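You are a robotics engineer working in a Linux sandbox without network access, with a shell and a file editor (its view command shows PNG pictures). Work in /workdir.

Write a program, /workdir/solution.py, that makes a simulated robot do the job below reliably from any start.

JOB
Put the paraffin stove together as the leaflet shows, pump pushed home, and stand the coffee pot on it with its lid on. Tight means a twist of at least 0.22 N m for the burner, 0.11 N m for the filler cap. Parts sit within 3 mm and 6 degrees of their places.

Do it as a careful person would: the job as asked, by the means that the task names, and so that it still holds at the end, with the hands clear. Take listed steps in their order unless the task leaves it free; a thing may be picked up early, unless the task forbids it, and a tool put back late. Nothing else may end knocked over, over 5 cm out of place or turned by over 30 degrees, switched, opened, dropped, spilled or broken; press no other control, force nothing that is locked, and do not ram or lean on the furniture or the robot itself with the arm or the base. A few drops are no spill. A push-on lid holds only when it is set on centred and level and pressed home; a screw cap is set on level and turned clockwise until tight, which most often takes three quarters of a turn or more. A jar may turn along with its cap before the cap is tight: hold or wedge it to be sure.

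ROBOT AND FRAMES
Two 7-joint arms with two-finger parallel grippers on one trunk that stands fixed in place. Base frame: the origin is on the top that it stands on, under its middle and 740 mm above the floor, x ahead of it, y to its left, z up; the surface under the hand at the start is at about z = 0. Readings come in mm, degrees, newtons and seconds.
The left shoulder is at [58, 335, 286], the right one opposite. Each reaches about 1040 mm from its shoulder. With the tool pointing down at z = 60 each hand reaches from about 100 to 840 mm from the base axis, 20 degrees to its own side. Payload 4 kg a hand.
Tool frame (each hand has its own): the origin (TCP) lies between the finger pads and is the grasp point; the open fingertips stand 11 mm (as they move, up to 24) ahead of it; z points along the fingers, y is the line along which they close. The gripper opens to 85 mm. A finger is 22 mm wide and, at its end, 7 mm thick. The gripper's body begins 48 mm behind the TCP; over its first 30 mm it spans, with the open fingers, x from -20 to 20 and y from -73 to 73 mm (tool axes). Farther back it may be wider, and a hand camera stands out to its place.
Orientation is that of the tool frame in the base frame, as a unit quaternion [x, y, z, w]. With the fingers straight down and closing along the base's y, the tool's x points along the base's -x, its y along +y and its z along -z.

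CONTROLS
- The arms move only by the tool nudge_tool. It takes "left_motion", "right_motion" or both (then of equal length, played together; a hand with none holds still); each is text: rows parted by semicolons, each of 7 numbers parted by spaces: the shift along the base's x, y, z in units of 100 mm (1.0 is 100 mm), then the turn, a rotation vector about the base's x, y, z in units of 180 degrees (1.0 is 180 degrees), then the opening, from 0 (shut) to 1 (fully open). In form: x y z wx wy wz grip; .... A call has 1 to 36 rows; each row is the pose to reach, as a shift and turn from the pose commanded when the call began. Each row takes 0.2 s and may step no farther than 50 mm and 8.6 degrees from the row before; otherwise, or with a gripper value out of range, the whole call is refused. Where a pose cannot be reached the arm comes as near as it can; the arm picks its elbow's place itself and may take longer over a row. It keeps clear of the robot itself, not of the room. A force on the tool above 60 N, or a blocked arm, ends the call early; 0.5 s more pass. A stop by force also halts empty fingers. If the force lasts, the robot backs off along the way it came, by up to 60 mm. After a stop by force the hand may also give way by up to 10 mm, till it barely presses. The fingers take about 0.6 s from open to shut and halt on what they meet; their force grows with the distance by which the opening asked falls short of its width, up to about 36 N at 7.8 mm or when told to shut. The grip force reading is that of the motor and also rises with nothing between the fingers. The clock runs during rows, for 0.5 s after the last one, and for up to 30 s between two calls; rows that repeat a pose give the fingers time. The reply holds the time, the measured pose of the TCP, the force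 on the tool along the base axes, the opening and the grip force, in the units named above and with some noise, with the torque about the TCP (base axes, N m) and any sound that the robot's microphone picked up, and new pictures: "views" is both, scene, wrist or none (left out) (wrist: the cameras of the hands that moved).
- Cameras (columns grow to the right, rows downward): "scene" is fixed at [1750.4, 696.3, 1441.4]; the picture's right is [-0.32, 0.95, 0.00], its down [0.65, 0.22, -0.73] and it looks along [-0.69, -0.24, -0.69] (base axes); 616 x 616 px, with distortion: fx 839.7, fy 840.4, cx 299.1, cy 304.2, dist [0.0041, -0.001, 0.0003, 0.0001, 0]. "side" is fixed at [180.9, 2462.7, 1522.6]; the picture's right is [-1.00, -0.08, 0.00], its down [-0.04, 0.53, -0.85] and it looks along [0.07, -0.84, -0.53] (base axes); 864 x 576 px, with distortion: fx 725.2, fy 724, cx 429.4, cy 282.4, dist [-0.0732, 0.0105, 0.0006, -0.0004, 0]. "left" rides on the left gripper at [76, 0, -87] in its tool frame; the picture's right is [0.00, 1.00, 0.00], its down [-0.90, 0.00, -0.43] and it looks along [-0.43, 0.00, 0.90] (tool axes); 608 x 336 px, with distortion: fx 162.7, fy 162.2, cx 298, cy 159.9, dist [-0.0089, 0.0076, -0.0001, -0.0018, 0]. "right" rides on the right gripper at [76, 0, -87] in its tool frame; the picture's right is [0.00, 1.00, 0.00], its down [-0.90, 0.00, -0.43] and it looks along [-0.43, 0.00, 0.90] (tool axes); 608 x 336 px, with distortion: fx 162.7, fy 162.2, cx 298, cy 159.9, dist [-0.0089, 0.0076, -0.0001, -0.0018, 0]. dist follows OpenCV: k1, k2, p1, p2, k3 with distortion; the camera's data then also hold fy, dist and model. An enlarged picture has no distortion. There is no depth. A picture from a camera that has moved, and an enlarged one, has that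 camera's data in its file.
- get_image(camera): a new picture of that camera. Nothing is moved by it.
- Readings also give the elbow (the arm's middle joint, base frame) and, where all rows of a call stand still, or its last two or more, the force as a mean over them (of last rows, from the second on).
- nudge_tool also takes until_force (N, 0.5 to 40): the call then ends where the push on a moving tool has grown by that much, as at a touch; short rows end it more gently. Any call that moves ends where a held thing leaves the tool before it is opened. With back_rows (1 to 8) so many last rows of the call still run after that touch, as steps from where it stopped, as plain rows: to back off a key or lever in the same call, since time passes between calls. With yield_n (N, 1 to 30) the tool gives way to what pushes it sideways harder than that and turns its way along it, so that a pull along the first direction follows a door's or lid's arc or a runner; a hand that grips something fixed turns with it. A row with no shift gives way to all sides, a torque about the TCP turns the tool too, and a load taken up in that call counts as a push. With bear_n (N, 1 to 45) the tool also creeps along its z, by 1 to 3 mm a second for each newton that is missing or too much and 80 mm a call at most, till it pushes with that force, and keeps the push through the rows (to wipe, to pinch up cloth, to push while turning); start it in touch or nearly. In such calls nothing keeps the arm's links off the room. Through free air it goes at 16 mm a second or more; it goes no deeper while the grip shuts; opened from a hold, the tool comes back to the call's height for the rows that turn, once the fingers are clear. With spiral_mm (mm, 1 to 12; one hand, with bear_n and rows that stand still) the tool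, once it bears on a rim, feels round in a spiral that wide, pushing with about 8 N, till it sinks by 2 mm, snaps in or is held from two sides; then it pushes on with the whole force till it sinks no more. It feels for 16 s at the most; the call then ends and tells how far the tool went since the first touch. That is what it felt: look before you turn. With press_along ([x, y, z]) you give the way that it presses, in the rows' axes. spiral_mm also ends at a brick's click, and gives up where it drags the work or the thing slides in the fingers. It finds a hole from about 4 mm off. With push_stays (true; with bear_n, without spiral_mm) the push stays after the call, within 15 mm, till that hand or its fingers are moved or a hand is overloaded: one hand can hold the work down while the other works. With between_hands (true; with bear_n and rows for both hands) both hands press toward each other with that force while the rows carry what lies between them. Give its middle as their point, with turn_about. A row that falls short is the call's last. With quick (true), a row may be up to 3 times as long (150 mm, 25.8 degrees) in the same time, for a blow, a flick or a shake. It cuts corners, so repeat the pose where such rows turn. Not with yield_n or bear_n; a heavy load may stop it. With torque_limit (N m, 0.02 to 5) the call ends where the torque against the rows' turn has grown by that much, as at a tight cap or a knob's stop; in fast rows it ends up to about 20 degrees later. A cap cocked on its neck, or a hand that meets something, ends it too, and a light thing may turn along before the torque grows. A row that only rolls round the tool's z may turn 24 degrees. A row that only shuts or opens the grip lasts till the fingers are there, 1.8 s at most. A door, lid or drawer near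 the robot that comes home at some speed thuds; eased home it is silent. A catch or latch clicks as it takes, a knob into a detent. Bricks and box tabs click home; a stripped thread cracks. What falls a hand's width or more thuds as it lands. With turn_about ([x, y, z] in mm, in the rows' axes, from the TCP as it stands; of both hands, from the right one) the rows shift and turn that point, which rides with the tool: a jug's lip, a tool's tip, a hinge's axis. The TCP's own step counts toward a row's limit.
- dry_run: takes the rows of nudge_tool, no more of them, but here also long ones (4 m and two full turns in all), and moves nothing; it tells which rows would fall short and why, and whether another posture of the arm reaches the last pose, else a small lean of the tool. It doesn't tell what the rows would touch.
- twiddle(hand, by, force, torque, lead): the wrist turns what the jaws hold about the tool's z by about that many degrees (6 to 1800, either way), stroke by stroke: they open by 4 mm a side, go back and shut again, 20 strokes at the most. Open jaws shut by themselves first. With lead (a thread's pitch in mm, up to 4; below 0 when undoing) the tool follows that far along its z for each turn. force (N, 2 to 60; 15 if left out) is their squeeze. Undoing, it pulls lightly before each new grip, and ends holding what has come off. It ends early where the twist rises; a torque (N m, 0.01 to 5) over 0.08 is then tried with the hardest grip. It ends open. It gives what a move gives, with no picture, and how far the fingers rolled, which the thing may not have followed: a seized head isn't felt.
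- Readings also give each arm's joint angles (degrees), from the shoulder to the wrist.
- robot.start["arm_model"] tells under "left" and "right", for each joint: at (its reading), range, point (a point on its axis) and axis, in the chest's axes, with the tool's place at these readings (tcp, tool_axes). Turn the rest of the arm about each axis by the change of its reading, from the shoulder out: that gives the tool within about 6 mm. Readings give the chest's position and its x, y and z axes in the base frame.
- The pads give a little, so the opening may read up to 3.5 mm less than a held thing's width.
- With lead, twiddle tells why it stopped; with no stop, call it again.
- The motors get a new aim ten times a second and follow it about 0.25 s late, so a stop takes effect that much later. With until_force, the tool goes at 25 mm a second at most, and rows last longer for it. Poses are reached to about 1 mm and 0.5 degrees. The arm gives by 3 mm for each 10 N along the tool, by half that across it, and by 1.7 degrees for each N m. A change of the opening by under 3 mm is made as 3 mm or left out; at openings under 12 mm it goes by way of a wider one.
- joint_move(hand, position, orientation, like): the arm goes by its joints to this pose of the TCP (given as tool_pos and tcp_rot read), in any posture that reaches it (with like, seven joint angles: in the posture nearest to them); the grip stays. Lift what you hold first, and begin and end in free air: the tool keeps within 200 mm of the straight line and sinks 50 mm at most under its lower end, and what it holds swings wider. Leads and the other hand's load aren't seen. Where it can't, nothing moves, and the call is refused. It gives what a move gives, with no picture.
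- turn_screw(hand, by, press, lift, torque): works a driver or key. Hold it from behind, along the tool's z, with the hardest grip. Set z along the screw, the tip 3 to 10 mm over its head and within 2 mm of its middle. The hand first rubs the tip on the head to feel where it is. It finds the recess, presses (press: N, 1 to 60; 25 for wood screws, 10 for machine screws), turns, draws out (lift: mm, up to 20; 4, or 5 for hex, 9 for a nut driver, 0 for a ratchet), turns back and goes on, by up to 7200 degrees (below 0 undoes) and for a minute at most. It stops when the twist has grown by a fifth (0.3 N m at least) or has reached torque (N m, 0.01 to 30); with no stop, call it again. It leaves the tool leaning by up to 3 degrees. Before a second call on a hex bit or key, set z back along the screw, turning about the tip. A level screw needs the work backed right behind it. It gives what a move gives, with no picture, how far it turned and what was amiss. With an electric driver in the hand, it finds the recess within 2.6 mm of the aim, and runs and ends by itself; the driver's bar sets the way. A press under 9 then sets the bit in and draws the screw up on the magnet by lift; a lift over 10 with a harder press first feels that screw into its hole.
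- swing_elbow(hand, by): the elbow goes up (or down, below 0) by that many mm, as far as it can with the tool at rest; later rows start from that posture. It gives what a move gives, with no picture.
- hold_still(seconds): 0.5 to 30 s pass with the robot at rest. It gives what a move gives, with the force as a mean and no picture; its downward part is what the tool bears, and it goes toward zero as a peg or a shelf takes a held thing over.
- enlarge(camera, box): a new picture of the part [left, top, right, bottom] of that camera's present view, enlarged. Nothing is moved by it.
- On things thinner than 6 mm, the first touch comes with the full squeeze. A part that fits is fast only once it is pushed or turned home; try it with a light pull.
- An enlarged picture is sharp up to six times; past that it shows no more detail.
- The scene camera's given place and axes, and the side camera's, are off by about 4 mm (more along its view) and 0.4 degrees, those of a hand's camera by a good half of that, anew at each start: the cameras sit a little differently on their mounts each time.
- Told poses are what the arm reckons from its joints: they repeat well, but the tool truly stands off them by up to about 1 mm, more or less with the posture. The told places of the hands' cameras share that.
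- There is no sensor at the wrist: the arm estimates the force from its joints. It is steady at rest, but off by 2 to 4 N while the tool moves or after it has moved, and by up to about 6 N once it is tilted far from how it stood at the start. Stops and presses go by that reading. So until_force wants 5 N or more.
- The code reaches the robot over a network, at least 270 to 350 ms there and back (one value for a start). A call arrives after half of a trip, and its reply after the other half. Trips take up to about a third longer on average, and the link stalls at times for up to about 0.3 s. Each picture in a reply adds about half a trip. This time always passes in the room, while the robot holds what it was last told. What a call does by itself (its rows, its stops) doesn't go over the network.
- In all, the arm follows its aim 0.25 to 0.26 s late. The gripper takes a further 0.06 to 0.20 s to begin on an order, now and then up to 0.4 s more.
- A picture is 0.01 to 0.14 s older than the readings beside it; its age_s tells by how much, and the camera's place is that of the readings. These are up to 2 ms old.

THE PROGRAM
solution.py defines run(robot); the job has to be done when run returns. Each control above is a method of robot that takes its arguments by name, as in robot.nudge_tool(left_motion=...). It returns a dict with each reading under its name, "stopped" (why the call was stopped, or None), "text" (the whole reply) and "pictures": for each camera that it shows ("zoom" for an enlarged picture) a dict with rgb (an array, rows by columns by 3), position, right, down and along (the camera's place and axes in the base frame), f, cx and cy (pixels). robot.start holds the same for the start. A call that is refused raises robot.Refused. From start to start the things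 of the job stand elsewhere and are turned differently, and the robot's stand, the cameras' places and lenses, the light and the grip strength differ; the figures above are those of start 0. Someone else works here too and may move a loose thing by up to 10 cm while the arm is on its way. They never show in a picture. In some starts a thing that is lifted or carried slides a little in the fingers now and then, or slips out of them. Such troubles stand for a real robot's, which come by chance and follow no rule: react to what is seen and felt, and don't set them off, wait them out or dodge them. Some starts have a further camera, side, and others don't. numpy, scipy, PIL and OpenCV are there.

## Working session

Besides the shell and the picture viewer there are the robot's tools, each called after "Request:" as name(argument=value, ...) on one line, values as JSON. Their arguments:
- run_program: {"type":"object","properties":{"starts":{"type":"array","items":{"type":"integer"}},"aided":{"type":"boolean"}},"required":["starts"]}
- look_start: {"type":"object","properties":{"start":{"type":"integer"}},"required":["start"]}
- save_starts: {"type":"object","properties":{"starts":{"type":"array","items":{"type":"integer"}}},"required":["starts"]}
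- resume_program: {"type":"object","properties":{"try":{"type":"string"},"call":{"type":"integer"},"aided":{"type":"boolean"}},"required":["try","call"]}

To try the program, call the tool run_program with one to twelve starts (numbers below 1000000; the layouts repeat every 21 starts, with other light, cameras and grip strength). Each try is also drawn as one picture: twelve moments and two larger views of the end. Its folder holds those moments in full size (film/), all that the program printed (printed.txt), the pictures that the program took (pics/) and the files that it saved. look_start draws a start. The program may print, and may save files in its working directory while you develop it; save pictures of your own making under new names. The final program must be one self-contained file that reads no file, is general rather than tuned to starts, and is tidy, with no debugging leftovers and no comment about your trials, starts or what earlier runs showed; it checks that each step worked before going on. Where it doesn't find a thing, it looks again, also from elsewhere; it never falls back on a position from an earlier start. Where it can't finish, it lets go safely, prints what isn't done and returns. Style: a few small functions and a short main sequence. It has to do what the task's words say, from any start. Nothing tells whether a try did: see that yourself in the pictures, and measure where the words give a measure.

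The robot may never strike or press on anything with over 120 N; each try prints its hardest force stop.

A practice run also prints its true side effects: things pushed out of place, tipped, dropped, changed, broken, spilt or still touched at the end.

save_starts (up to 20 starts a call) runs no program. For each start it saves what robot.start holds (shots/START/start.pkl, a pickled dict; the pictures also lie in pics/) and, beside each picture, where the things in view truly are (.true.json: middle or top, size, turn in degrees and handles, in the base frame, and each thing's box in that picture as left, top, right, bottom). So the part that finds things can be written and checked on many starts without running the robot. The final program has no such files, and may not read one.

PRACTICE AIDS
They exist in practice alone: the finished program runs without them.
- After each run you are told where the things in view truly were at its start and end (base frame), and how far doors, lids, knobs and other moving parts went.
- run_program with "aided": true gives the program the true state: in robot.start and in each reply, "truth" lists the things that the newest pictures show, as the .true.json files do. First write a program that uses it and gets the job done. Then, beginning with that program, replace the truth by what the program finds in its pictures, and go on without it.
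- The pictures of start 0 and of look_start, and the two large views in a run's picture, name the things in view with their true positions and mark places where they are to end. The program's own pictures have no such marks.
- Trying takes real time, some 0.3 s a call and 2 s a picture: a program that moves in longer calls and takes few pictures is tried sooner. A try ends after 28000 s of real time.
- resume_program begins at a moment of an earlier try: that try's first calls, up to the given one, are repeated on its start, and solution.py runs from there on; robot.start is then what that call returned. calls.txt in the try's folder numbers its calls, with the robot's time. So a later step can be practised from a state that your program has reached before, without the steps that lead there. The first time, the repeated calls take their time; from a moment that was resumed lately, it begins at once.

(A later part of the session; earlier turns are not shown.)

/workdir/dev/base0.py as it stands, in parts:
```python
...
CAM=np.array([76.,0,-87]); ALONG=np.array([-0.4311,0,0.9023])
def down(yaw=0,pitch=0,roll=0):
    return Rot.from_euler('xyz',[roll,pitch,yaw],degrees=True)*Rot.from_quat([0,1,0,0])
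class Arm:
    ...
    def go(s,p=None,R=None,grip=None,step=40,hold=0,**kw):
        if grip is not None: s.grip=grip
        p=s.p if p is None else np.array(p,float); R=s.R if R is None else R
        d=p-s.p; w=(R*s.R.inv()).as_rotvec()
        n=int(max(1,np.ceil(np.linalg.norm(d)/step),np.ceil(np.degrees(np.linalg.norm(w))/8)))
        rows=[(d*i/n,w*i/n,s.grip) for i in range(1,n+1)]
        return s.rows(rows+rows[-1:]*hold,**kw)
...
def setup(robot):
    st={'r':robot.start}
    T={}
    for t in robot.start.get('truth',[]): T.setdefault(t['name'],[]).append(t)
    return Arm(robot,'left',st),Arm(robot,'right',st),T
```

View /workdir/tmp/a.png

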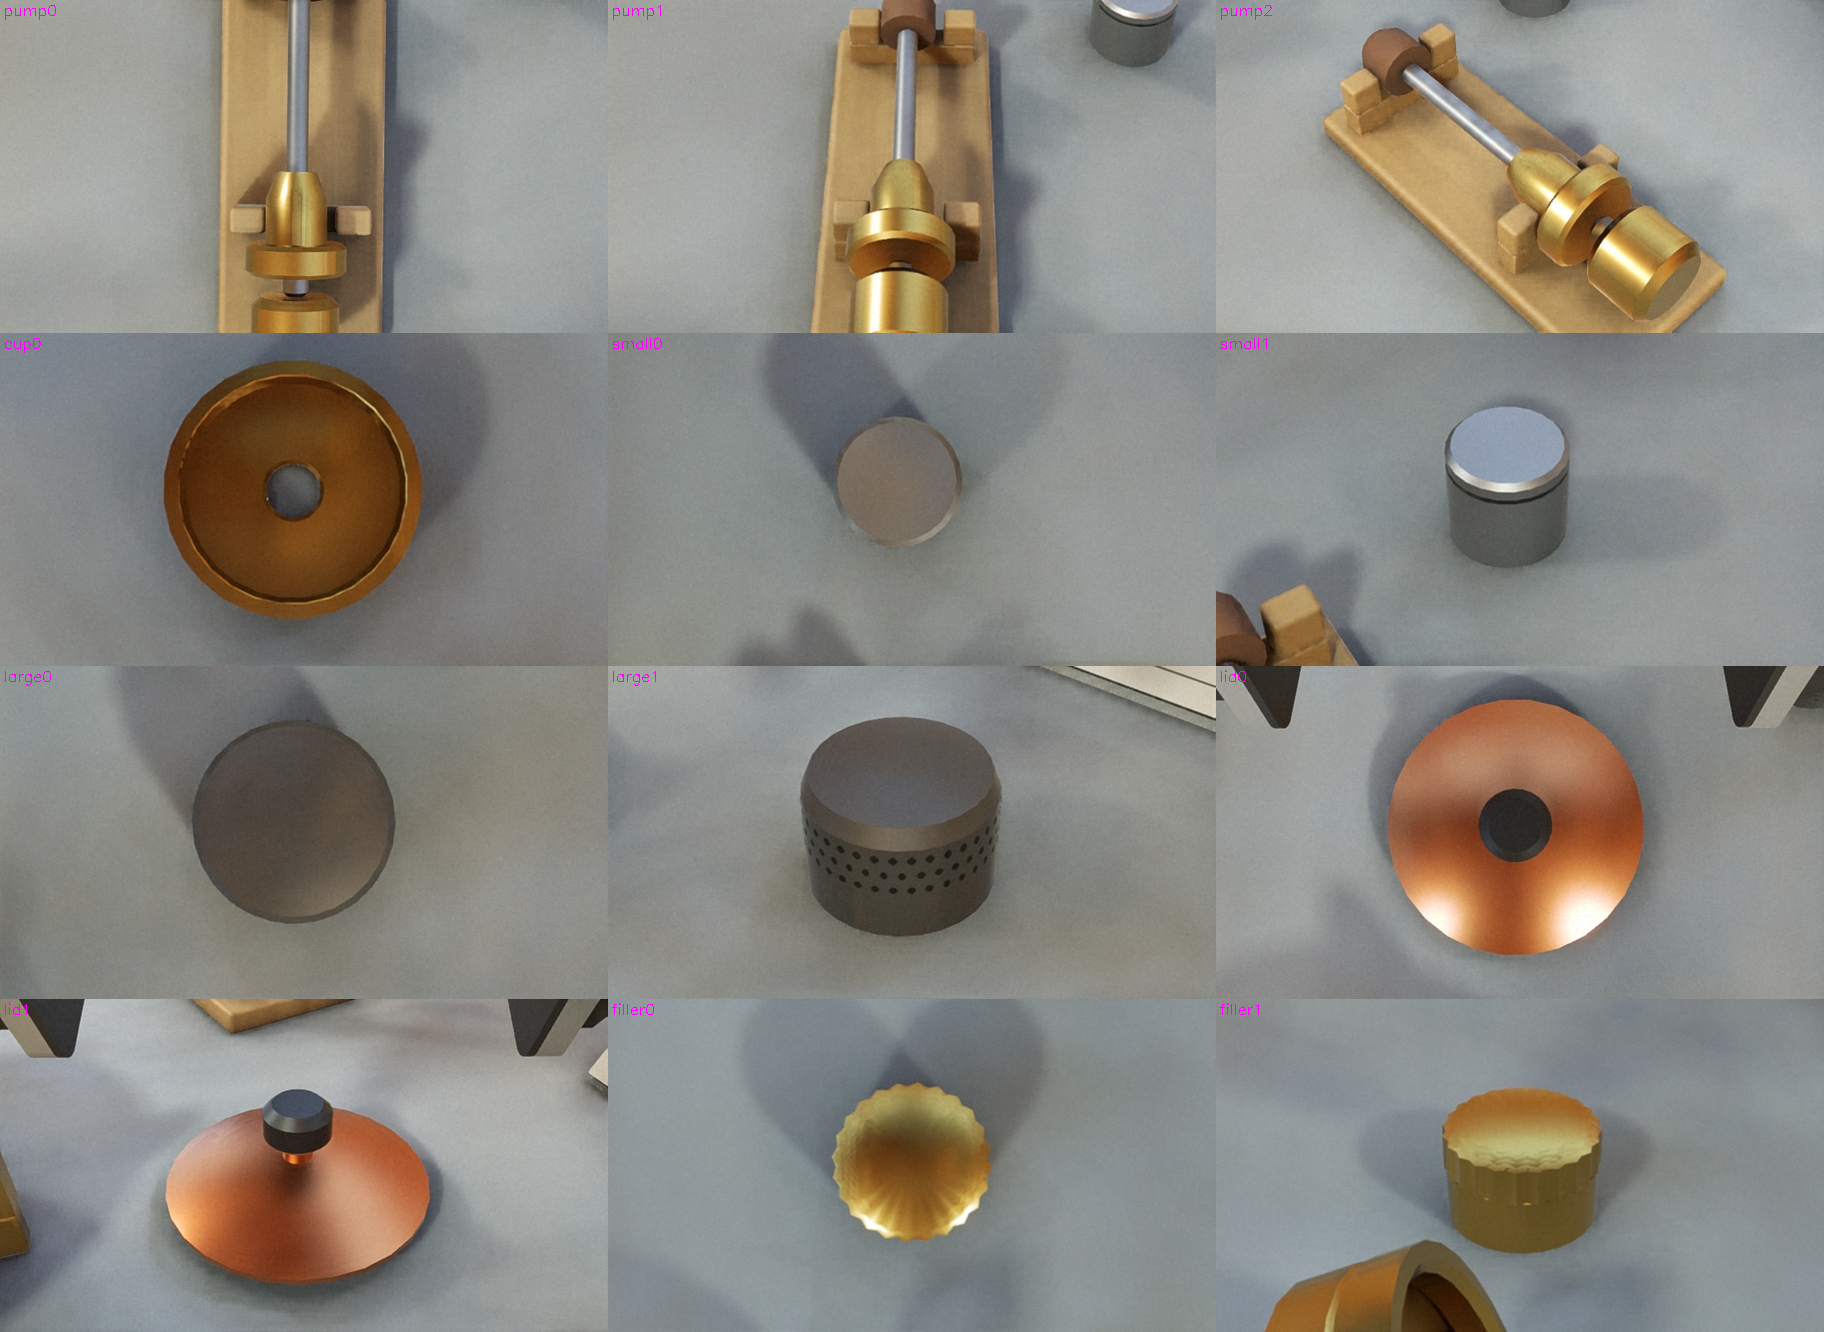

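View /workdir/tmp/b.png

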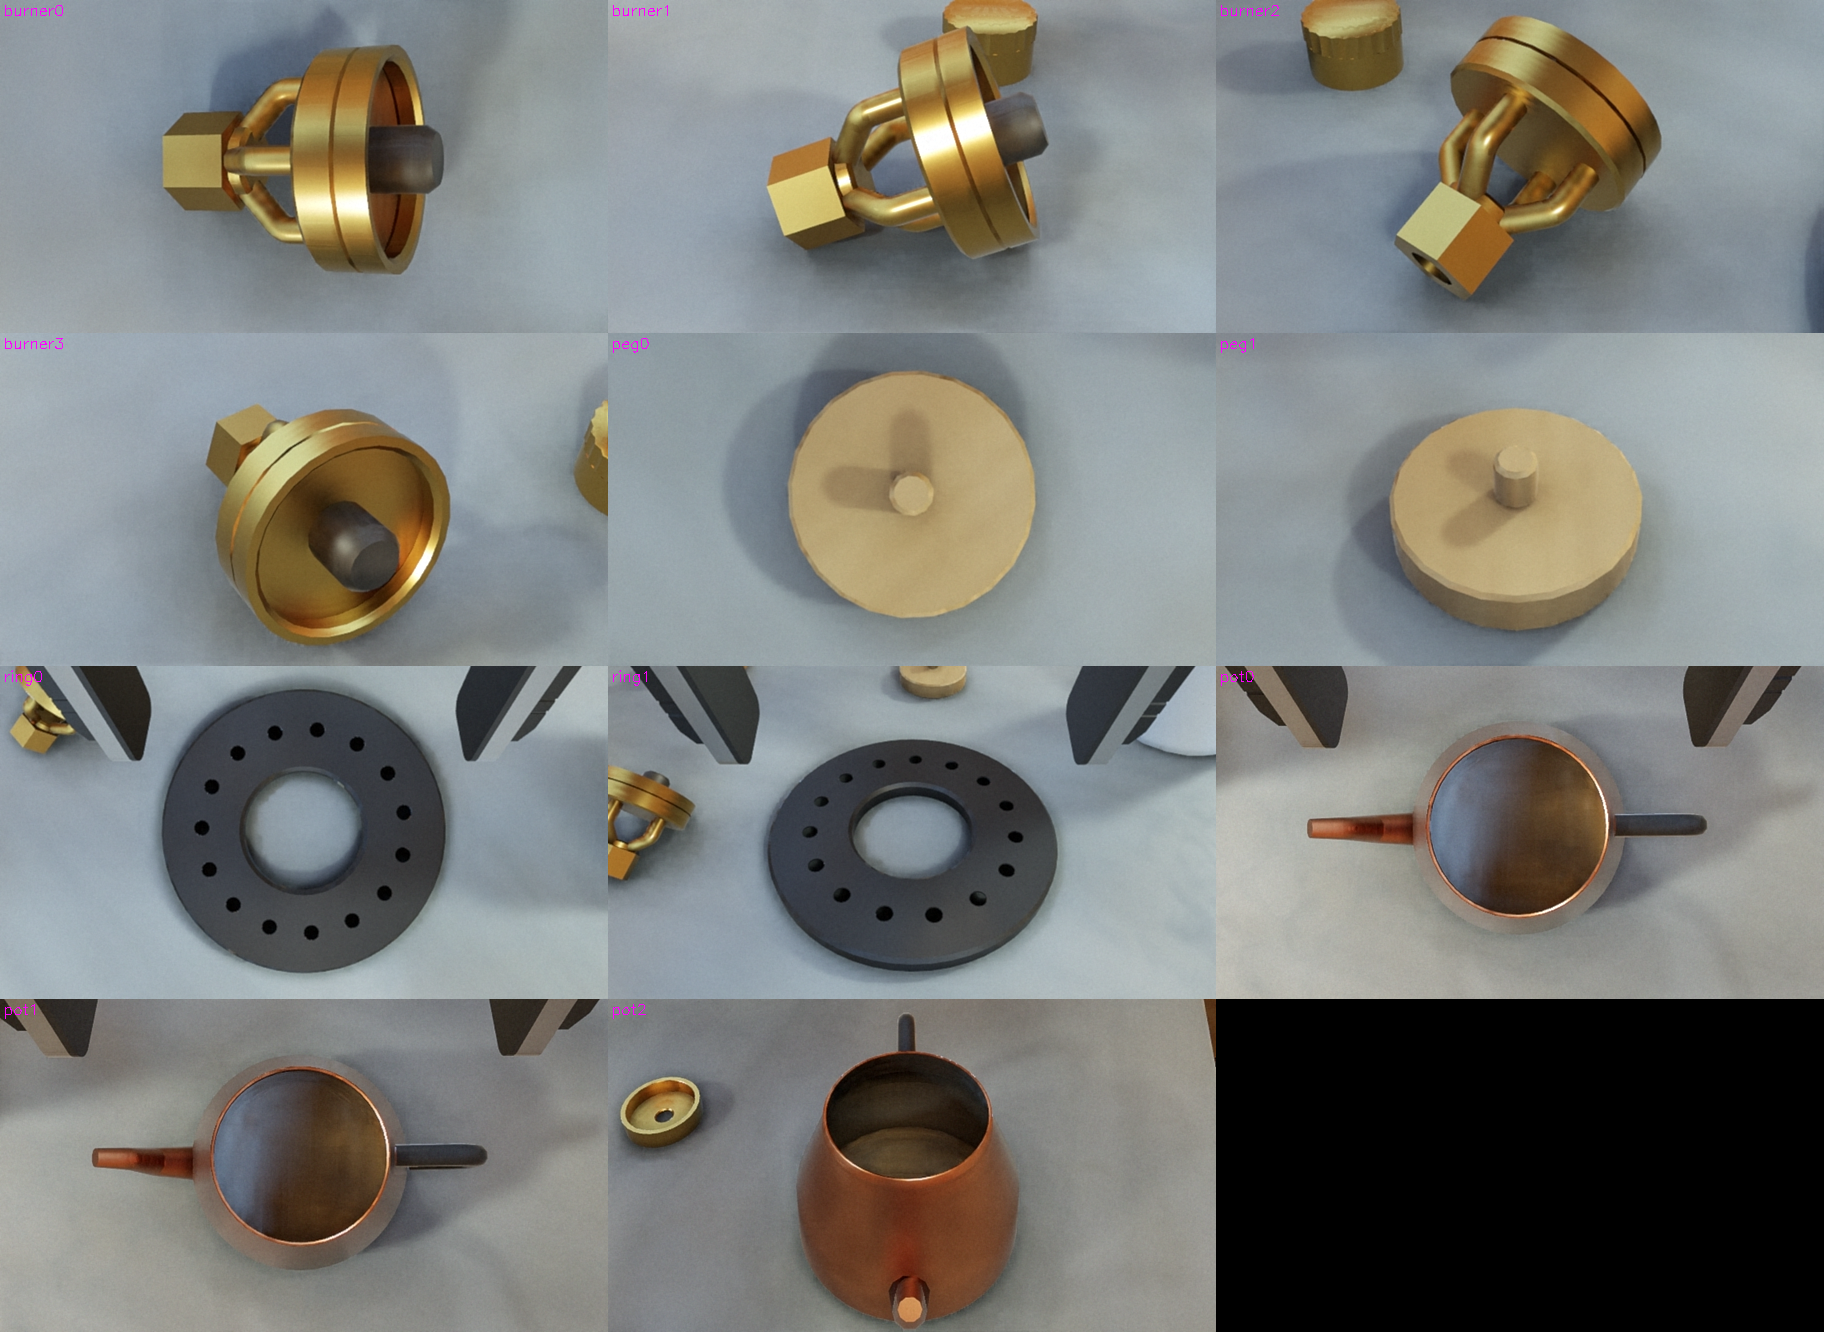

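View /workdir/tmp/c.png

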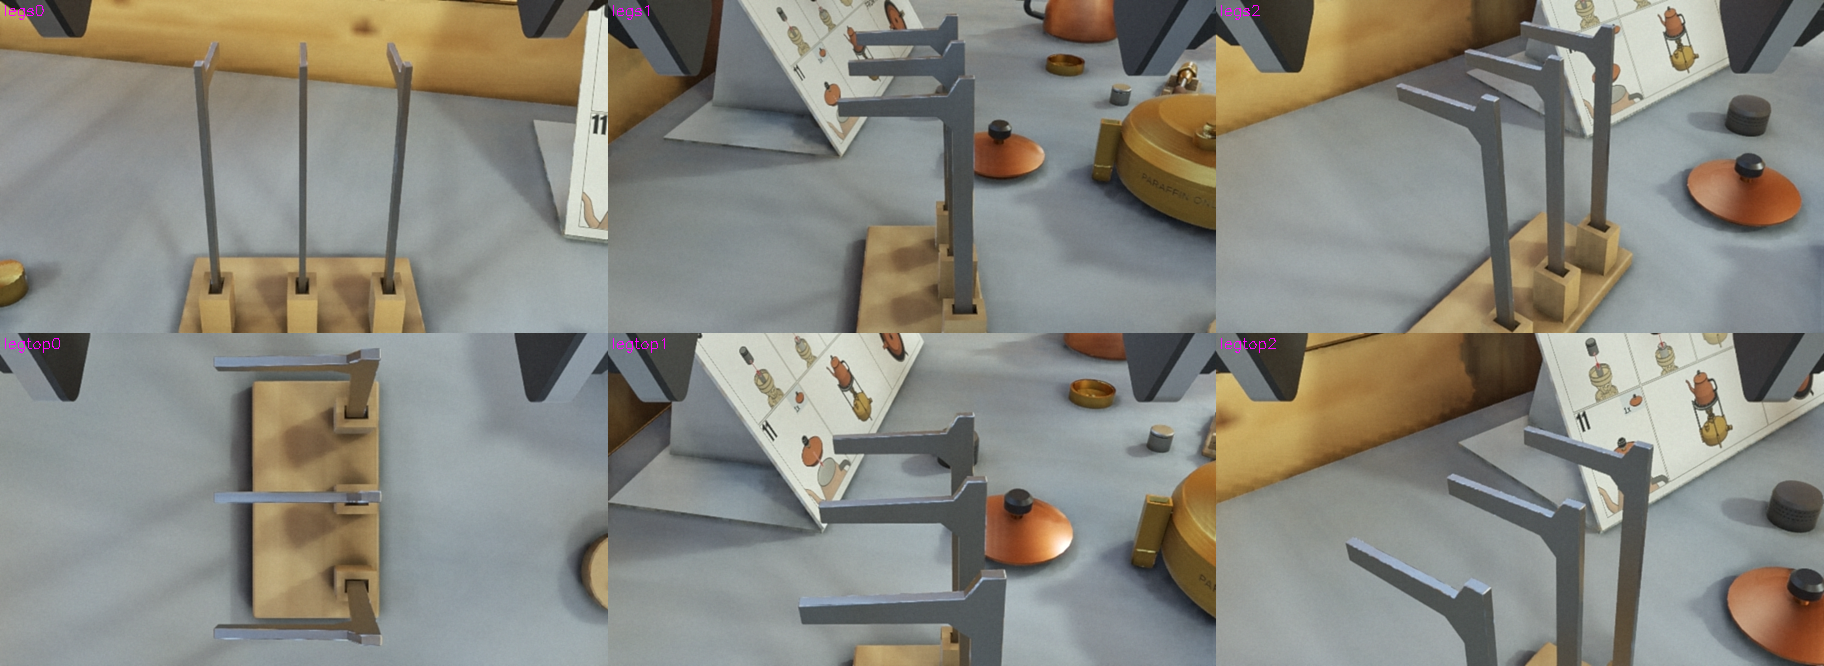

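```bash
cd /workdir
cat > dev/geo.py <<'E'
# ---------------------------------------------------------------- geometry

X, Y, Z = np.eye(3)


def unit(v):
    return v / (np.linalg.norm(v, axis=-1, keepdims=True) + 1e-12)


def frame(p=(0, 0, 0), R=np.eye(3)):
    T = np.eye(4)
    T[:3, :3], T[:3, 3] = R, p
    return T


def shift(x=0, y=0, z=0):
    return frame((x, y, z))


def turn(axis, degrees):
    return frame(R=Rot.from_rotvec(unit(np.asarray(axis, float)) * np.radians(degrees)).as_matrix())


def apply(T, points):
    return np.asarray(points, float) @ T[:3, :3].T + T[:3, 3]


def twisted(T, v):
    """T after a small shift v[:3] and turn v[3:] (radians) in its own axes."""
    return T @ frame(v[:3], Rot.from_rotvec(v[3:]).as_matrix())


def lathe(*profile, n=32):
    """Corners of a round body from its (radius, height) pairs."""
    a = np.arange(n) * 2 * np.pi / n
    return np.vstack([np.c_[r * np.cos(a), r * np.sin(a), np.full(n, z)] for r, z in profile])


def box(x0, x1, y0, y1, z0, z1):
    return np.array([(x, y, z) for x in (x0, x1) for y in (y0, y1) for z in (z0, z1)], float)


def plate(outline, thickness):
    return np.array([(x, y, z) for x, z in outline for y in (-thickness / 2, thickness / 2)], float)


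def rod(a, b, r0, r1=None):
    a, b = np.asarray(a, float), np.asarray(b, float)
    R = Rot.align_vectors([b - a], [Z])[0].as_matrix()
    return apply(frame(a, R), lathe((r0, 0), (r1 or r0, np.linalg.norm(b - a)), n=12))


def oblong(x0, x1, y0, y1, z):
    return np.array([(x0, y0, z), (x1, y0, z), (x1, y1, z), (x0, y1, z)], float)


class Shape:
    """A thing made of convex pieces; loops are further edges on upward faces (holes, rims)."""

    def __init__(self, pieces, loops=(), step=1.5):
        self.pieces, self.planes, edges = pieces, [], []
        for corners in pieces:
            hull = ConvexHull(corners)
            self.planes.append(np.unique(hull.equations.round(4), axis=0))
            normals = hull.equations[:, :3]
            for i, (face, others) in enumerate(zip(hull.simplices, hull.neighbors)):
                for k, j in enumerate(others):
                    if j > i and normals[i] @ normals[j] < 0.9999:
                        edges.append((*corners[np.delete(face, k)], normals[i], normals[j]))
        for loop in loops:
            up = unit(np.cross(loop, np.roll(loop, -1, 0)).sum(0))
            edges += [(a, b, up, 0 * up) for a, b in zip(loop, np.roll(loop, -1, 0))]
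        a, b, n1, n2 = np.array(edges).transpose(1, 0, 2)
        length = np.linalg.norm(b - a, axis=1)
        count = np.maximum(1, np.round(length / step)).astype(int)
        of = np.repeat(np.arange(len(a)), count)
        along = np.concatenate([(np.arange(c) + 0.5) / c for c in count])[:, None]
        self.points, self.tangents = a[of] + along * (b - a)[of], unit(b - a)[of]
        self.n1, self.n2, self.length = n1[of], n2[of], (length / count)[of]
        self.crease = (self.n1 * self.n2).sum(1) < 0.6
        self.corners = np.vstack(pieces)

    def hides(self, eye, points):
        """Which points lie behind or within the shape, seen from the eye (all in its own frame)."""
        hidden = np.zeros(len(points), bool)
        for planes in self.planes:
            start = planes[:, :3] @ eye + planes[:, 3] + 0.15
            rate = (points - eye) @ planes[:, :3].T
            t = -start / np.where(np.abs(rate) < 1e-9, 1e-9, rate)
            enter = np.where(rate <= -1e-9, t, 0).max(1)
            hidden |= enter < np.minimum(1, np.where(rate > -1e-9, t, 1).min(1))
        return hidden

    def edges(self, eye):
        """Indices of the edge points that the eye sees, and which of them are on an outline."""
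        ray = unit(eye - self.points)
        f1, f2 = (ray * self.n1).sum(1), (ray * self.n2).sum(1)
        outline = f1 * f2 < 0
        index = np.flatnonzero(outline | (self.crease & (np.maximum(f1, f2) > 0.1)))
        index = index[~self.hides(eye, self.points[index])]
        return index, outline[index]
E
cat > dev/head.py <<'E'
import cv2
import numpy as np
from numpy.linalg import inv, norm
from scipy.spatial import ConvexHull
from scipy.spatial.transform import Rotation as Rot

E
cat > tmp/tri.py <<'E'
import json,numpy as np
from PIL import Image
def load(p):
    d=json.load(open(p+'.json')); d={k:(np.array(v) if isinstance(v,list) else v) for k,v in d.items()}; d['rgb']=np.array(Image.open(p+'.png').convert('RGB')); return d
def ray(c,u,v):
    d=c['along']+c['right']*(u-c['cx'])/c['f']+c['down']*(v-c['cy'])/c['f']; return c['position'],d/np.linalg.norm(d)
def tri(*obs):
    A=np.zeros((3,3));b=np.zeros(3)
    for c,u,v in obs:
        o,d=ray(c,u,v);M=np.eye(3)-np.outer(d,d);A+=M;b+=M@o
    return np.linalg.solve(A,b)
def onz(c,u,v,z):
    o,d=ray(c,u,v); return o+d*(z-o[2])/d[2]
np.set_printoptions(precision=1,suppress=True,linewidth=200)
if __name__=='__main__':
    P='runs/004_start1/pics/'
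    c={k:load(P+f'{k:03d}_zoom') for k in (15,19,23,27,31)}
    a=lambda x,y:(c[15],x/1.3,(y-432)/1.3)
    b=lambda x,y:(c[19],(x-790)/1.3,(y-432)/1.3)
    d=lambda x,y:(c[23],607-x/1.2,332-y/1.2)
    e=lambda x,y:(c[27],607-(x-729)/1.2,332-y/1.2)
    g=lambda x,y:(c[31],607-x/1.2,332-(y-399)/1.2)
    o=tri(a(398,648),b(1188,727),d(354,129),e(1085,123),g(374,536)); print('stud',o)
    o[2]=0
    for n,p in dict(fill=tri(a(500,704),b(1282,722),d(353,99),e(1168,119),g(262,567)),s180=tri(a(394,833),b(1184,741),d(492,147),e(1254,264),g(281,508)),s60=tri(a(238,552),b(999,571),d(349,365),e(917,263),g(537,597)),s300=tri(a(560,557),b(1378,576),d(226,146),e(1090,98),g(275,753))).items():
        q=p-o; print(n,q,np.hypot(*q[:2]),np.degrees(np.arctan2(q[1],q[0])))
    print('tube top',tri(a(401,461),b(1193,459))-o)
    for z in (50,60,70): print(z,onz(*a(237,648),z)-o,onz(*a(559,648),z)-o,onz(*a(280,648),z)-o)
E
python3 tmp/tri.py
```

```text
stud [231.8 150.4 106.2]
fill [24.6 45.2 89.1] 51.46298370520213 61.465773867834656
s180 [91.3 -2.  60.1] 91.33175611716409 -1.2813225515330153
s60 [-47.1 -78.8  58.9] 91.81376771586787 -120.85123843939334
s300 [-43.7  79.4  60.3] 90.69402937197259 118.83683373677371
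tube top [-92.9   1.9  50.7]
50 [  1.5 -81.3  50. ] [ 1.8 82.1 50. ] [  1.5 -59.5  50. ]
60 [  1.5 -78.4  60. ] [ 1.7 79.  60. ] [  1.5 -57.3  60. ]
70 [  1.4 -75.4  70. ] [ 1.7 76.  70. ] [  1.5 -55.2  70. ]
```

```bash
cd /workdir; cat > dev/vision.py <<'E'
# ---------------------------------------------------------------- fitting shapes to pictures

class View:
    """An enlarged picture from a hand's camera; mount is that camera's correction (shared, 4 x 4)."""

    def __init__(self, picture, mount):
        axes = np.c_[picture["right"], picture["down"], picture["along"]]
        self.told = frame(picture["position"], Rot.from_matrix(axes).as_matrix())
        self.mount, self.f, self.centre = mount, picture["f"], np.array([picture["cx"], picture["cy"]])
        self.rgb = picture["rgb"]
        lab = cv2.cvtColor(np.float32(self.rgb) / 255, cv2.COLOR_RGB2Lab)
        self.lab = cv2.GaussianBlur(lab, (0, 0), 0.7)
        self.size = np.array(self.rgb.shape[1::-1])
        self.blockers = []

    @property
    def pose(self):
        return self.told @ self.mount

    def project(self, points):
        local = apply(inv(self.pose), points)
        return self.centre + self.f * local[..., :2] / np.maximum(local[..., 2:], 1)

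    def within(self, pixels, margin=3):
        return ((pixels > margin) & (pixels < self.size - 1 - margin)).all(-1)

    def clear(self, points):
        """Which points are in the picture and not behind something known."""
        clear = self.within(self.project(points))
        for shape, pose in self.blockers:
            clear[clear] = ~shape.hides(apply(inv(pose), self.pose[:3, 3]), apply(inv(pose), points[clear]))
        return clear


def pick_from(image, pixels):
    """Interpolated values of an image at an array (n, m, 2) of pixels."""
    return cv2.remap(image, np.float32(pixels), None, cv2.INTER_LINEAR, borderMode=cv2.BORDER_REPLICATE)


class Trace:
    """The edge points of a shape in one view, and the picture's edges near each of them."""

    def __init__(self, shape, pose, view, reach):
        eye = apply(inv(pose), view.pose[:3, 3])
        index, outline = shape.edges(eye)
        keep = view.clear(apply(pose, shape.points[index]))
        index, outline = index[keep], outline[keep]
        self.view, self.local = view, shape.points[index]
        world = apply(pose, self.local)
        self.pixels = view.project(world)
        self.scale = view.f / max(30, apply(inv(view.pose), pose[:3, 3])[2])
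        step = view.project(apply(pose, self.local + 0.1 * shape.tangents[index])) - self.pixels
        self.tangent = unit(step)
        self.normal = self.tangent[:, ::-1] * [1, -1]
        self.weight = shape.length[index] * norm(step, axis=1) * 10 / self.scale * np.where(outline, 1, 0.5)
        self.offsets = self.strength = np.zeros((0, 1))
        if len(index):
            self.find_edges(int(reach * self.scale) + 3)

    def find_edges(self, half):
        s = np.arange(-half, half + 1.0)
        line = self.pixels[:, None] + s[:, None] * self.normal[:, None]
        lab = sum(pick_from(self.view.lab, line + k * self.tangent[:, None]) for k in (-2, -1, 0, 1, 2)) / 5
        g = norm(lab[:, 2:] - lab[:, :-2], axis=2) / 2
        before, here, after = g[:, :-2], g[:, 1:-1], g[:, 2:]
        peak = (here > before) & (here >= after)
        self.offsets = s[2:-2] + 0.5 * (before - after) / np.minimum(before - 2 * here + after, -1e-6) * peak
        self.strength = peak * here ** 2 / (here ** 2 + 1.5 ** 2) * (0.7 + 0.3 * here / (here + 5))

    def residuals(self, pose, sigma):
        """Distance (px) from each point to the edges near it, and how well each is matched (0 to 1)."""
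        moved = ((self.view.project(apply(pose, self.local)) - self.pixels) * self.normal).sum(1)
        gap = self.offsets - moved[:, None]
        near = self.strength * np.exp(-0.5 * (gap / max(0.8, sigma * self.scale)) ** 2)
        return (near * gap).sum(1) / (near.sum(1) + 1e-9), near.max(1)

    def slopes(self, pose):
        """How the points move along their normals with a twist of the shape, and of the camera."""
        camera = self.view.pose
        p = apply(inv(camera) @ pose, self.local)
        g = np.c_[self.normal, -(self.normal * p[:, :2]).sum(1) / p[:, 2]] * self.view.f / p[:, 2:]
        h = g @ camera[:3, :3].T @ pose[:3, :3]
        return np.c_[h, np.cross(self.local, h)], -np.c_[g, np.cross(p, g)]


def refine(shape, pose, views, spread, reach=2.0, mount=None):
    """Fits a pose to the views; spread is how far (mm, degrees) each of its six freedoms may be off.
    With mount, that camera correction is fitted as well. Gives the pose and the share of edges found."""
    spread = np.r_[spread, np.multiply([3, 3, 3, 0.3, 0.3, 0.3], mount is not None)]
    prior = 1 / (spread * np.tile([1, 1, 1] + [np.pi / 180] * 3, 2) + 1e-7) ** 2
    total = np.zeros(12)
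    for start, end in ((reach / 2, reach / 4), (reach / 4, 0.2)):
        traces = [t for t in (Trace(shape, pose, view, 2.5 * start) for view in views) if len(t.local)]
        for sigma in np.geomspace(start, end, 8):
            H, b = np.diag(prior), -prior * total
            for trace in traces:
                gap, match = trace.residuals(pose, sigma)
                J = np.hstack(trace.slopes(pose))
                w = trace.weight * match / (match + 0.2) / (3 * trace.scale * max(sigma, 0.3)) ** 2
                H, b = H + J.T @ (J * w[:, None]), b + J.T @ (w * gap)
            step = np.linalg.solve(H, b)
            total += step
            pose = twisted(pose, step[:6])
            if mount is not None:
                mount[:] = twisted(mount, step[6:])
    found = sum(t.weight @ t.residuals(pose, 0.4)[1] for t in traces)
    return pose, found / (sum(t.weight.sum() for t in traces) + 10)
E
cat > dev/dbg.py <<'E'
import json,pickle,glob,os,sys,time
from PIL import Image
np.set_printoptions(precision=2,suppress=True,linewidth=200)
def loadpic(p):
    d=json.load(open(p+'.json')); d={k:(np.array(v) if isinstance(v,list) else v) for k,v in d.items()}; d['rgb']=np.array(Image.open(p+'.png').convert('RGB')); return d
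def overlay(view,items,k=1.0,crop=False):
    im=cv2.resize(np.ascontiguousarray(view.rgb[:,:,::-1]),None,fx=k,fy=k,interpolation=cv2.INTER_CUBIC)
    allp=[]
    for shape,pose in items:
        t=Trace(shape,pose,view,1)
        if not len(t.local): continue
        m=t.residuals(pose,0.4)[1]; allp.append(t.pixels)
        for p,mm in zip(t.pixels,m):
            cv2.circle(im,tuple(np.int32(((p+.5)*k-.5)*16)),10,(0,255,0) if mm>.4 else (255,0,255),-1,cv2.LINE_AA,4)
    if crop and allp:
        p=np.vstack(allp)*k; a=np.maximum(p.min(0)-20,0).astype(int); b=(p.max(0)+20).astype(int); im=im[a[1]:b[1],a[0]:b[0]]
    return np.ascontiguousarray(im[::-1,::-1])
def sheet(ims,out,width=1900):
    rows=[[]];w=0
    for im in ims:
        if w+im.shape[1]>width and rows[-1]: rows.append([]);w=0
        rows[-1].append(im);w+=im.shape[1]
    W=max(sum(i.shape[1] for i in r) for r in rows)
    M=np.zeros((sum(max(i.shape[0] for i in r) for r in rows),W,3),np.uint8);y=0
    for r in rows:
        x=0
        for i in r: M[y:y+i.shape[0],x:x+i.shape[1]]=i;x+=i.shape[1]
        y+=max(i.shape[0] for i in r)
    cv2.imwrite(out,M)
def show(T):
    return f"{T[:3,3].round(2)} ypr {Rot.from_matrix(T[:3,:3]).as_euler('ZYX',degrees=True).round(2)}"
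def fitshape(make,par,free,pose,views,spread,mount=None,iters=4,reach=2.0,sd=2.0):
    from scipy.spatial import cKDTree
    par=dict(par)
    for it in range(iters):
        s=make(**par); pose,sc=refine(s,pose,views,spread,reach if it==0 else 1.0,mount)
        disp=[]
        for k in free:
            q=dict(par);q[k]+=0.02; s2=make(**q); d,i=cKDTree(s2.points).query(s.points); D=(s2.points[i]-s.points)/0.02; D[d>0.08]=0; disp.append(D)
        tree=cKDTree(s.points)
        n=len(free); sp=np.r_[spread,np.multiply([3,3,3,.3,.3,.3],mount is not None)]*np.tile([1,1,1]+[np.pi/180]*3,2)+1e-7
        H=np.diag(np.r_[1/sp**2,np.full(n,1/sd**2)]);b=np.zeros(12+n)
        sig=max(0.25,0.9*0.65**it)
        for v in views:
            t=Trace(s,pose,v,2.5)
            if not len(t.local): continue
            gap,m=t.residuals(pose,sig); Jp,Jc=t.slopes(pose); idx=tree.query(t.local)[1]
            J=np.c_[Jp,Jc,np.array([(Jp[:,:3]*D[idx]).sum(1) for D in disp]).T]
            w=t.weight*m/(m+.2)/(3*t.scale*.3)**2
            H+=J.T@(J*w[:,None]);b+=J.T@(w*gap)
        st=np.linalg.solve(H,b); pose=twisted(pose,st[:6])
        if mount is not None: mount[:]=twisted(mount,st[6:12])
        for k,d in zip(free,st[12:]): par[k]+=d
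    sdv=np.sqrt(np.diag(np.linalg.inv(H)))[12:]
    print('score',round(sc,3),show(pose)); print(' '.join(f'{k}={par[k]:.2f}({e:.2f})' for k,e in zip(free,sdv)))
    return par,pose
E
cat > dev/lib.py <<'E'
for _f in ('head','geo','vision','dbg'): exec(open(f'/workdir/dev/{_f}.py').read())
E
cat > tmp/ft.py <<'E'
exec(open('dev/lib.py').read())
def tank(R=80,z0=12,z1=48,R2=77,z2=56,R3=56,z3=70,zt=77,rr=9,zr=91,rs=4.8,zs=106,fx=-24,fy=-45,rf=11,zf=80,zfs=89,s0=83.5,s1=99,sw=4.7,sz=60,sb=5,h0=85.5,h1=97,hw=2.9,tr=11,tz=39,tx=95,ti=7.5,Rb=75):
    P=[lathe((Rb,0),(R,z0),(R,z1),(R2,z2),(R3,z3),(10,zt),n=48),lathe((rr,70),(rr,zr)),lathe((rs,zr),(rs,zs-1),(rs-1,zs),n=16),
       apply(shift(fx,fy),lathe((rf,65),(rf,zf))),apply(shift(fx,fy),lathe((rs,zf),(rs,zfs-1),(rs-1,zfs),n=16)),
       apply(shift(z=tz)@turn(Y,90),lathe((tr,70),(tr,tx)))]
    L=[apply(shift(z=tz)@turn(Y,90),lathe((ti,tx+.01)))]
    for a in (60,180,300):
        P.append(apply(turn(Z,a),box(s0,s1,-sw,sw,sb,sz))); L.append(apply(turn(Z,a),oblong(h0,h1,-hw,hw,sz)))
    return Shape(P,L)
import inspect
par={k:v.default for k,v in inspect.signature(tank).parameters.items()}
mount=np.eye(4)
V=[View(loadpic(f'runs/004_start1/pics/{k:03d}_zoom'),mount) for k in (15,19,23,27,31)]
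pose=shift(232,149,0)@turn(Z,179)
t=time.time()
par,pose=fitshape(tank,par,list(par),pose,V,[5,5,0,0,0,3],mount,iters=8,reach=4); print(time.time()-t)
print('mount',show(mount))
sheet([overlay(v,[(tank(**par),pose)],2.0,True) for v in V],'tmp/a.png',2000)
E
python3 tmp/ft.py
```

```text
score 0.55 [231.83 149.53   0.  ] ypr [178.97  -0.     0.  ]
R=82.02(0.13) z0=21.92(0.31) z1=41.38(0.35) R2=79.45(0.14) z2=51.19(0.20) R3=54.29(0.90) z3=72.40(0.67) zt=77.00(2.00) rr=8.37(0.05) zr=90.88(0.13) rs=4.85(0.05) zs=104.85(0.18) fx=-23.92(0.08) fy=-45.71(0.10) rf=10.94(0.06) zf=78.45(0.13) zfs=88.62(0.19) s0=82.83(0.13) s1=99.26(0.15) sw=5.30(0.04) sz=58.67(0.09) sb=2.95(0.21) h0=84.52(0.17) h1=97.82(0.18) hw=3.56(0.06) tr=11.20(0.06) tz=38.71(0.15) tx=94.08(0.16) ti=8.97(0.23) Rb=74.99(0.17)
12.061638116836548
mount [-2.03 -1.61  2.71] ypr [-0.21  0.27 -0.01]
```

View /workdir/tmp/a.png

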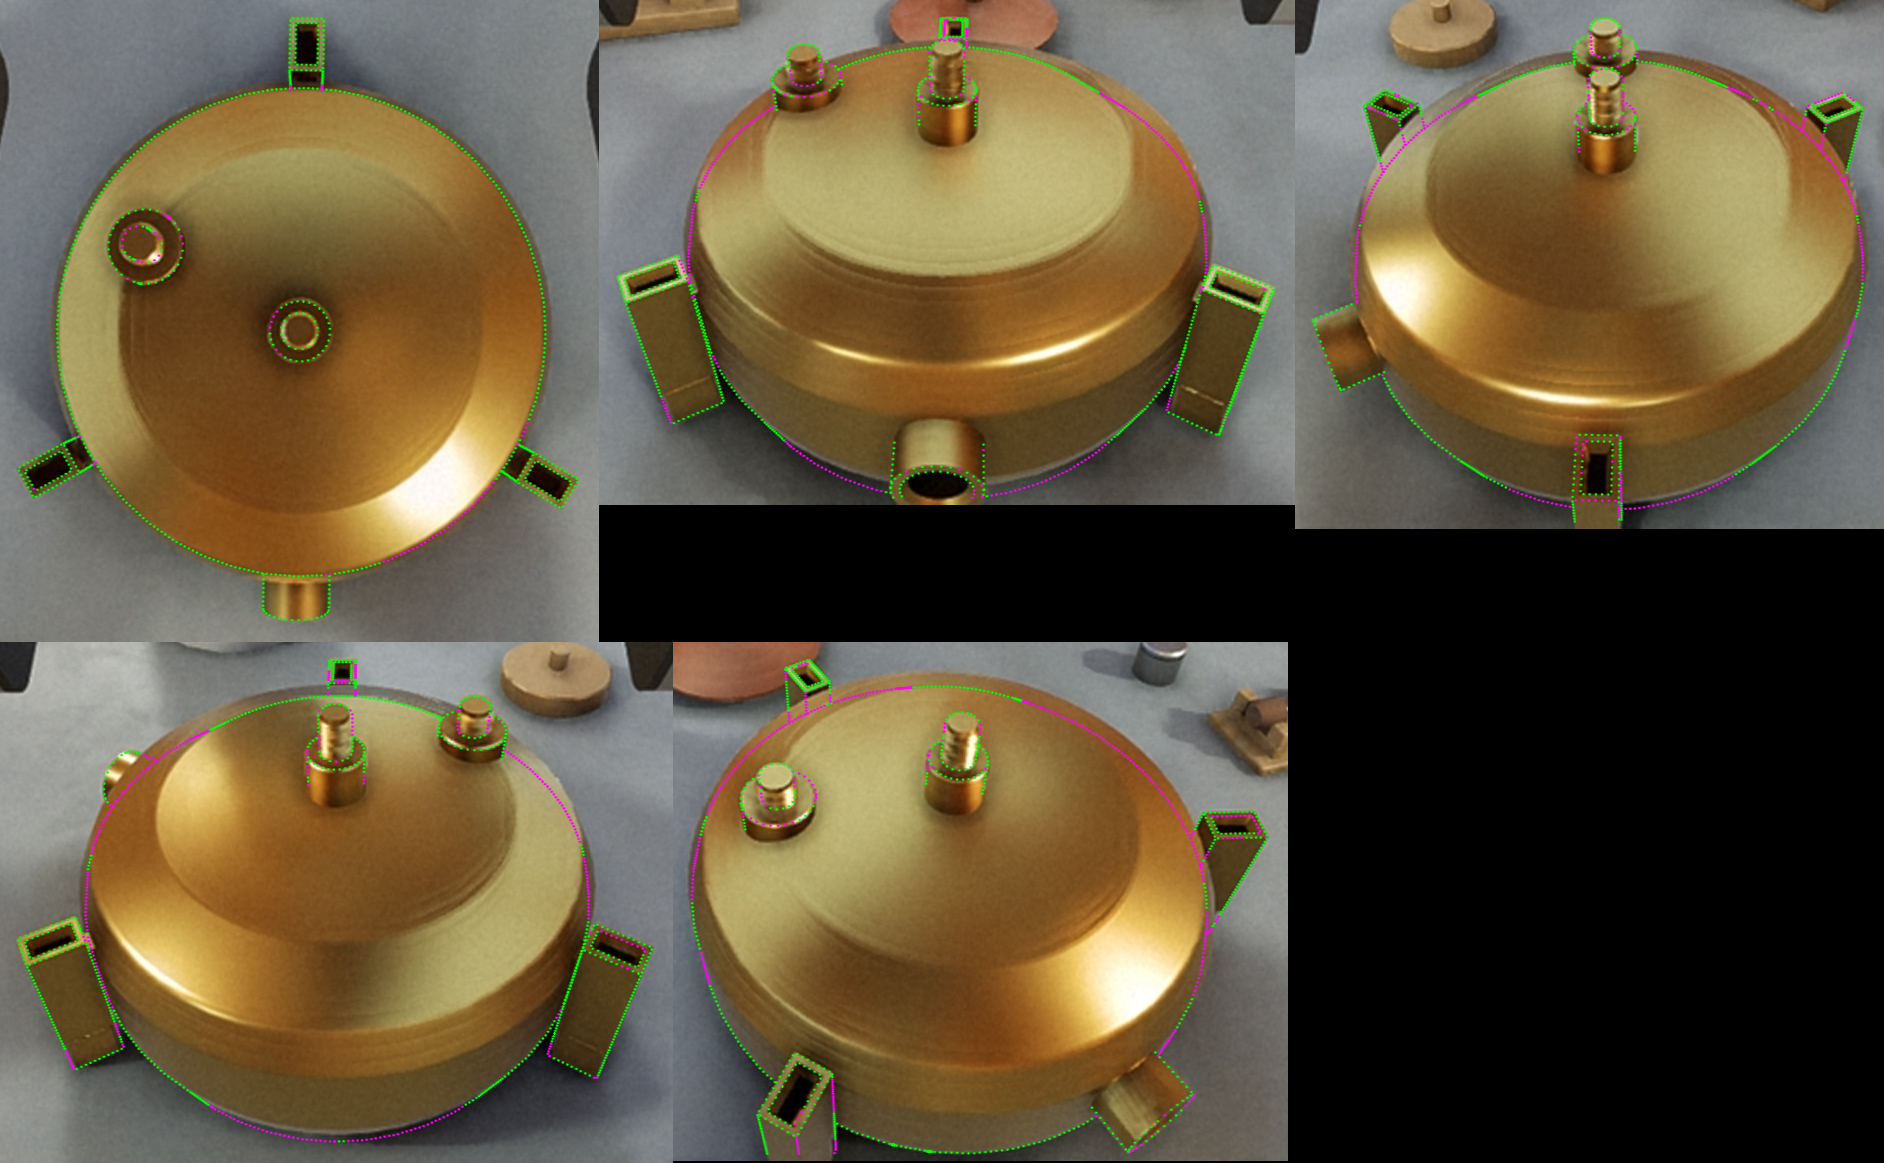

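```bash
cd /workdir; cat > dev/e1.py <<'E'
def run(robot):
    L,R,T=setup(robot)
    def dry(A,poses):
        txt='; '.join(' '.join(f'{v:.4f}' for v in [*((np.array(p)-A.p)/100),*((Q*A.R.inv()).as_rotvec()/np.pi),1]) for p,Q in poses)
        try:
            r=robot.dry_run(**{A.side+'_motion':txt}); print('DRY',[k for k in r if k not in A.st['r']],r['stopped'],r['text'])
        except robot.Refused as e: print('REFUSED',e)
    def lk(c,dist,yaw,pitch):
        Q=down(yaw,pitch); return np.array(c)-Q.apply(ALONG)*dist-Q.apply(CAM),Q
    dry(R,[([300,-100,200],down())])
    dry(R,[([300,-100,300],down(74,-25)),lk([219,-72,20],200,74,-25)])
    dry(R,[([300,-100,300],down(0,0)),lk([355,-134,7],190,40,-20)])
    dry(R,[([300,-100,300],down(0,0)),([900,0,100],down()),([300,-100,300],down(0,0))])
    dry(R,[([300,-100,300],down(0,0)),([60,-100,300],down()),([60,-100,30],down())])
    dry(R,[([300,-100,300],down(0,0)),([0,-90,300],down(-90)),([0,-90,30],down(-90))])
    dry(R,[([400,400,300],down(0,0))])
    dry(R,[([370,0,300],down(90,0))])
    dry(R,[([370,0,300],down(-90,0)),([370,0,300],down(-179,0)),([370,0,300],down(-270,0))])
    R.go([420,-180,200]); R.go([420,-180,60])
    for g in (1,0.6,0.3,0):
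        R.go([420,-180,35],grip=g,hold=4)
        r=R.go([420,-180,0],until_force=6); print(g,r['right_opening'],R.p,r['right_contact_force']); print(r['text'].split('\n')[0])
        r=robot.hold_still(seconds=0.5); R.st['r']=r; print(R.p,r['right_contact_force'])
        r=R.rows([([0,0,3],[0,0,0],g)]); print(R.p,r['right_contact_force'])
    print(r['text'])
    R.go([420,-180,200],grip=1)
    r=R.go([300,-180,400],down(0,-60),views='both')
    r=R.go([300,-180,400],down(0,-100),views='both')
E
cat dev/base0.py dev/e1.py > solution.py
```

```text
(no output)
```

Request:
run_program(starts=[1])

```text
start 1: the program ran to its end; ended at 39 s after 30 calls; force stops 0; side effects: none; picture: runs/006_start1/film.png
truly, at the start (base frame, mm): stove tank middle [235.0, 149.0, 52.0], turned 179.0 degrees; pump plunger middle [219.0, -72.0, 20.0], turned -16.0 degrees; spirit cup middle [355.0, -134.0, 7.0], turned 160.0 degrees; small burner cap middle [292.0, -38.0, 10.0], turned 137.0 degrees; large burner cap middle [481.0, 29.0, 14.0], turned 154.0 degrees; stove leg middle [466.0, 297.0, 99.0], turned -167.0 degrees; stove leg middle [455.0, 346.0, 99.0], turned -167.0 degrees; stove leg middle [443.0, 394.0, 99.0], turned -167.0 degrees; pot ring middle [202.0, 508.0, 5.0], turned 1.0 degrees; copper coffee pot middle [329.0, -312.0, 46.0], turned 16.0 degrees; coffee pot lid middle [419.0, 137.0, 21.0], turned -71.0 degrees; filler cap middle [420.0, 543.0, 9.0], turned -49.0 degrees; burner middle [340.0, 566.0, 20.0], turned 90.0 degrees; pump rest middle [220.0, -71.0, 11.0], turned -107.0 degrees; leg stand middle [449.0, 344.0, 23.0], turned -77.0 degrees; stove leaflet middle [665.0, -41.0, 133.0], turned -89.0 degrees
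truly, at the end (base frame, mm): stove tank middle [235.0, 149.0, 52.0], turned 179.0 degrees; pump plunger middle [219.0, -72.0, 20.0], turned -16.0 degrees; spirit cup middle [355.0, -134.0, 7.0], turned 160.0 degrees; small burner cap middle [292.0, -38.0, 10.0], turned 137.0 degrees; large burner cap middle [481.0, 29.0, 14.0], turned 154.0 degrees; stove leg middle [466.0, 297.0, 99.0], turned -167.0 degrees; stove leg middle [455.0, 346.0, 99.0], turned -167.0 degrees; stove leg middle [443.0, 394.0, 99.0], turned -167.0 degrees; pot ring middle [202.0, 508.0, 5.0], turned 1.0 degrees; copper coffee pot middle [329.0, -312.0, 46.0], turned 16.0 degrees; coffee pot lid middle [419.0, 137.0, 21.0], turned -71.0 degrees; filler cap middle [420.0, 543.0, 9.0], turned -49.0 degrees; burner middle [340.0, 566.0, 20.0], turned 90.0 degrees; leg stand middle [449.0, 344.0, 23.0], turned -77.0 degrees; burner peg middle [245.0, 345.0, 12.0], turned -90.0 degrees; pump rest middle [220.0, -71.0, 11.0], turned -107.0 degrees
obot's body; short by 113.0 mm and 0.0 degrees; no clear posture reaches the last pose from here; it does with the tool turned by [0.0, 30.0, 0.0] degrees about the base axes)
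DRY ['right hand would fall short'] None right hand would fall short: row 1 (row 1: joint 4 at its end (1 is at the shoulder); short by 150.0 mm and 0.0 degrees; no clear posture reaches the last pose from here)
DRY ['every row is in reach'] None every row is in reach
DRY ['every row is in reach'] None every row is in reach
STOP stopped in row 1 (right hand): the force on the tool changed by as much as was asked; the commanded pose now lies on the row's line, as far along as the tool got
1 85.1 [ 420.4 -179.5   10.7] [-0.1, -1.5, 1.1]
time: 11.2
[ 420.4 -179.4   10.7] [-0.2, -1.5, 0.5]
[ 420.3 -179.5   13.7] [0.1, -0.1, -1.2]
STOP stopped in row 1 (right hand): the force on the tool changed by as much as was asked; the commanded pose now lies on the row's line, as far along as the tool got
0.6 51.3 [ 419.9 -179.9   20.6] [0.4, -1.7, 0.6]
time: 17.4
[ 419.9 -179.9   20.6] [0.2, -1.7, 0.3]
[ 419.8 -180.3   23.8] [-0.6, -0.8, -0.8]
STOP stopped in row 1 (right hand): the force on the tool changed by as much as was asked; the commanded pose now lies on the row's line, as far along as the tool got
0.3 25.1 [ 419.9 -180.1   23.8] [-1.3, -1.1, 0.5]
time: 23.4
[ 419.9 -180.1   23.8] [-1.2, -1.2, 0.0]
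[ 419.8 -180.2   26.9] [-0.6, -0.8, 0.5]
STOP stopped in row 1 (right hand): the force on the tool changed by as much as was asked; the commanded pose now lies on the row's line, as far along as the tool got
0 0.0 [ 420.4 -179.5   23.7] [-1.8, -2.0, 0.9]
time: 29.4
[ 420.5 -179.5   23.7] [-1.7, -2.0, 0.4]
[ 420.4 -179.6   26.8] [-0.9, -1.2, -0.2]
time: 31.8
left_tool_pos: [430.0, 456.2, 329.3]
left_tcp_rot: [0.0, 1.0, -0.001, 0.001]
left_contact_force: [-0.3, -0.1, 0.0]
left_ft_torque: [0.01, -0.05, -0.02]
left_opening: 85.1
left_finger_force: 0.0
left_joint angles: [14.7, 12.8, 42.9, 90.8, -8.9, 79.8, -150.9]
left_elbow: [156.1, 311.9, 695.1]
right_tool_pos: [420.4, -179.6, 26.8]
right_tcp_rot: [0.002, 1.0, 0.0, 0.0]
right_contact_force: [-0.9, -1.2, -0.2]
right_ft_torque: [-0.01, -0.24, 0.0]
right_opening: 0.0
right_finger_force: 18.7
right_joint angles: [19.6, 37.5, -4.0, 117.1, 5.6, 25.5, 152.0]
right_elbow: [302.8, -249.2, 620.0]
right joints allow a turn about the tool's z of: [360.0, -80.0]
chest position: [-0.0, 0.1, 285.6]
chest axes: [[1.0, 0.0, 0.0], [0.0, 1.0, 0.0], [0.0, 0.0, 1.0]]
```

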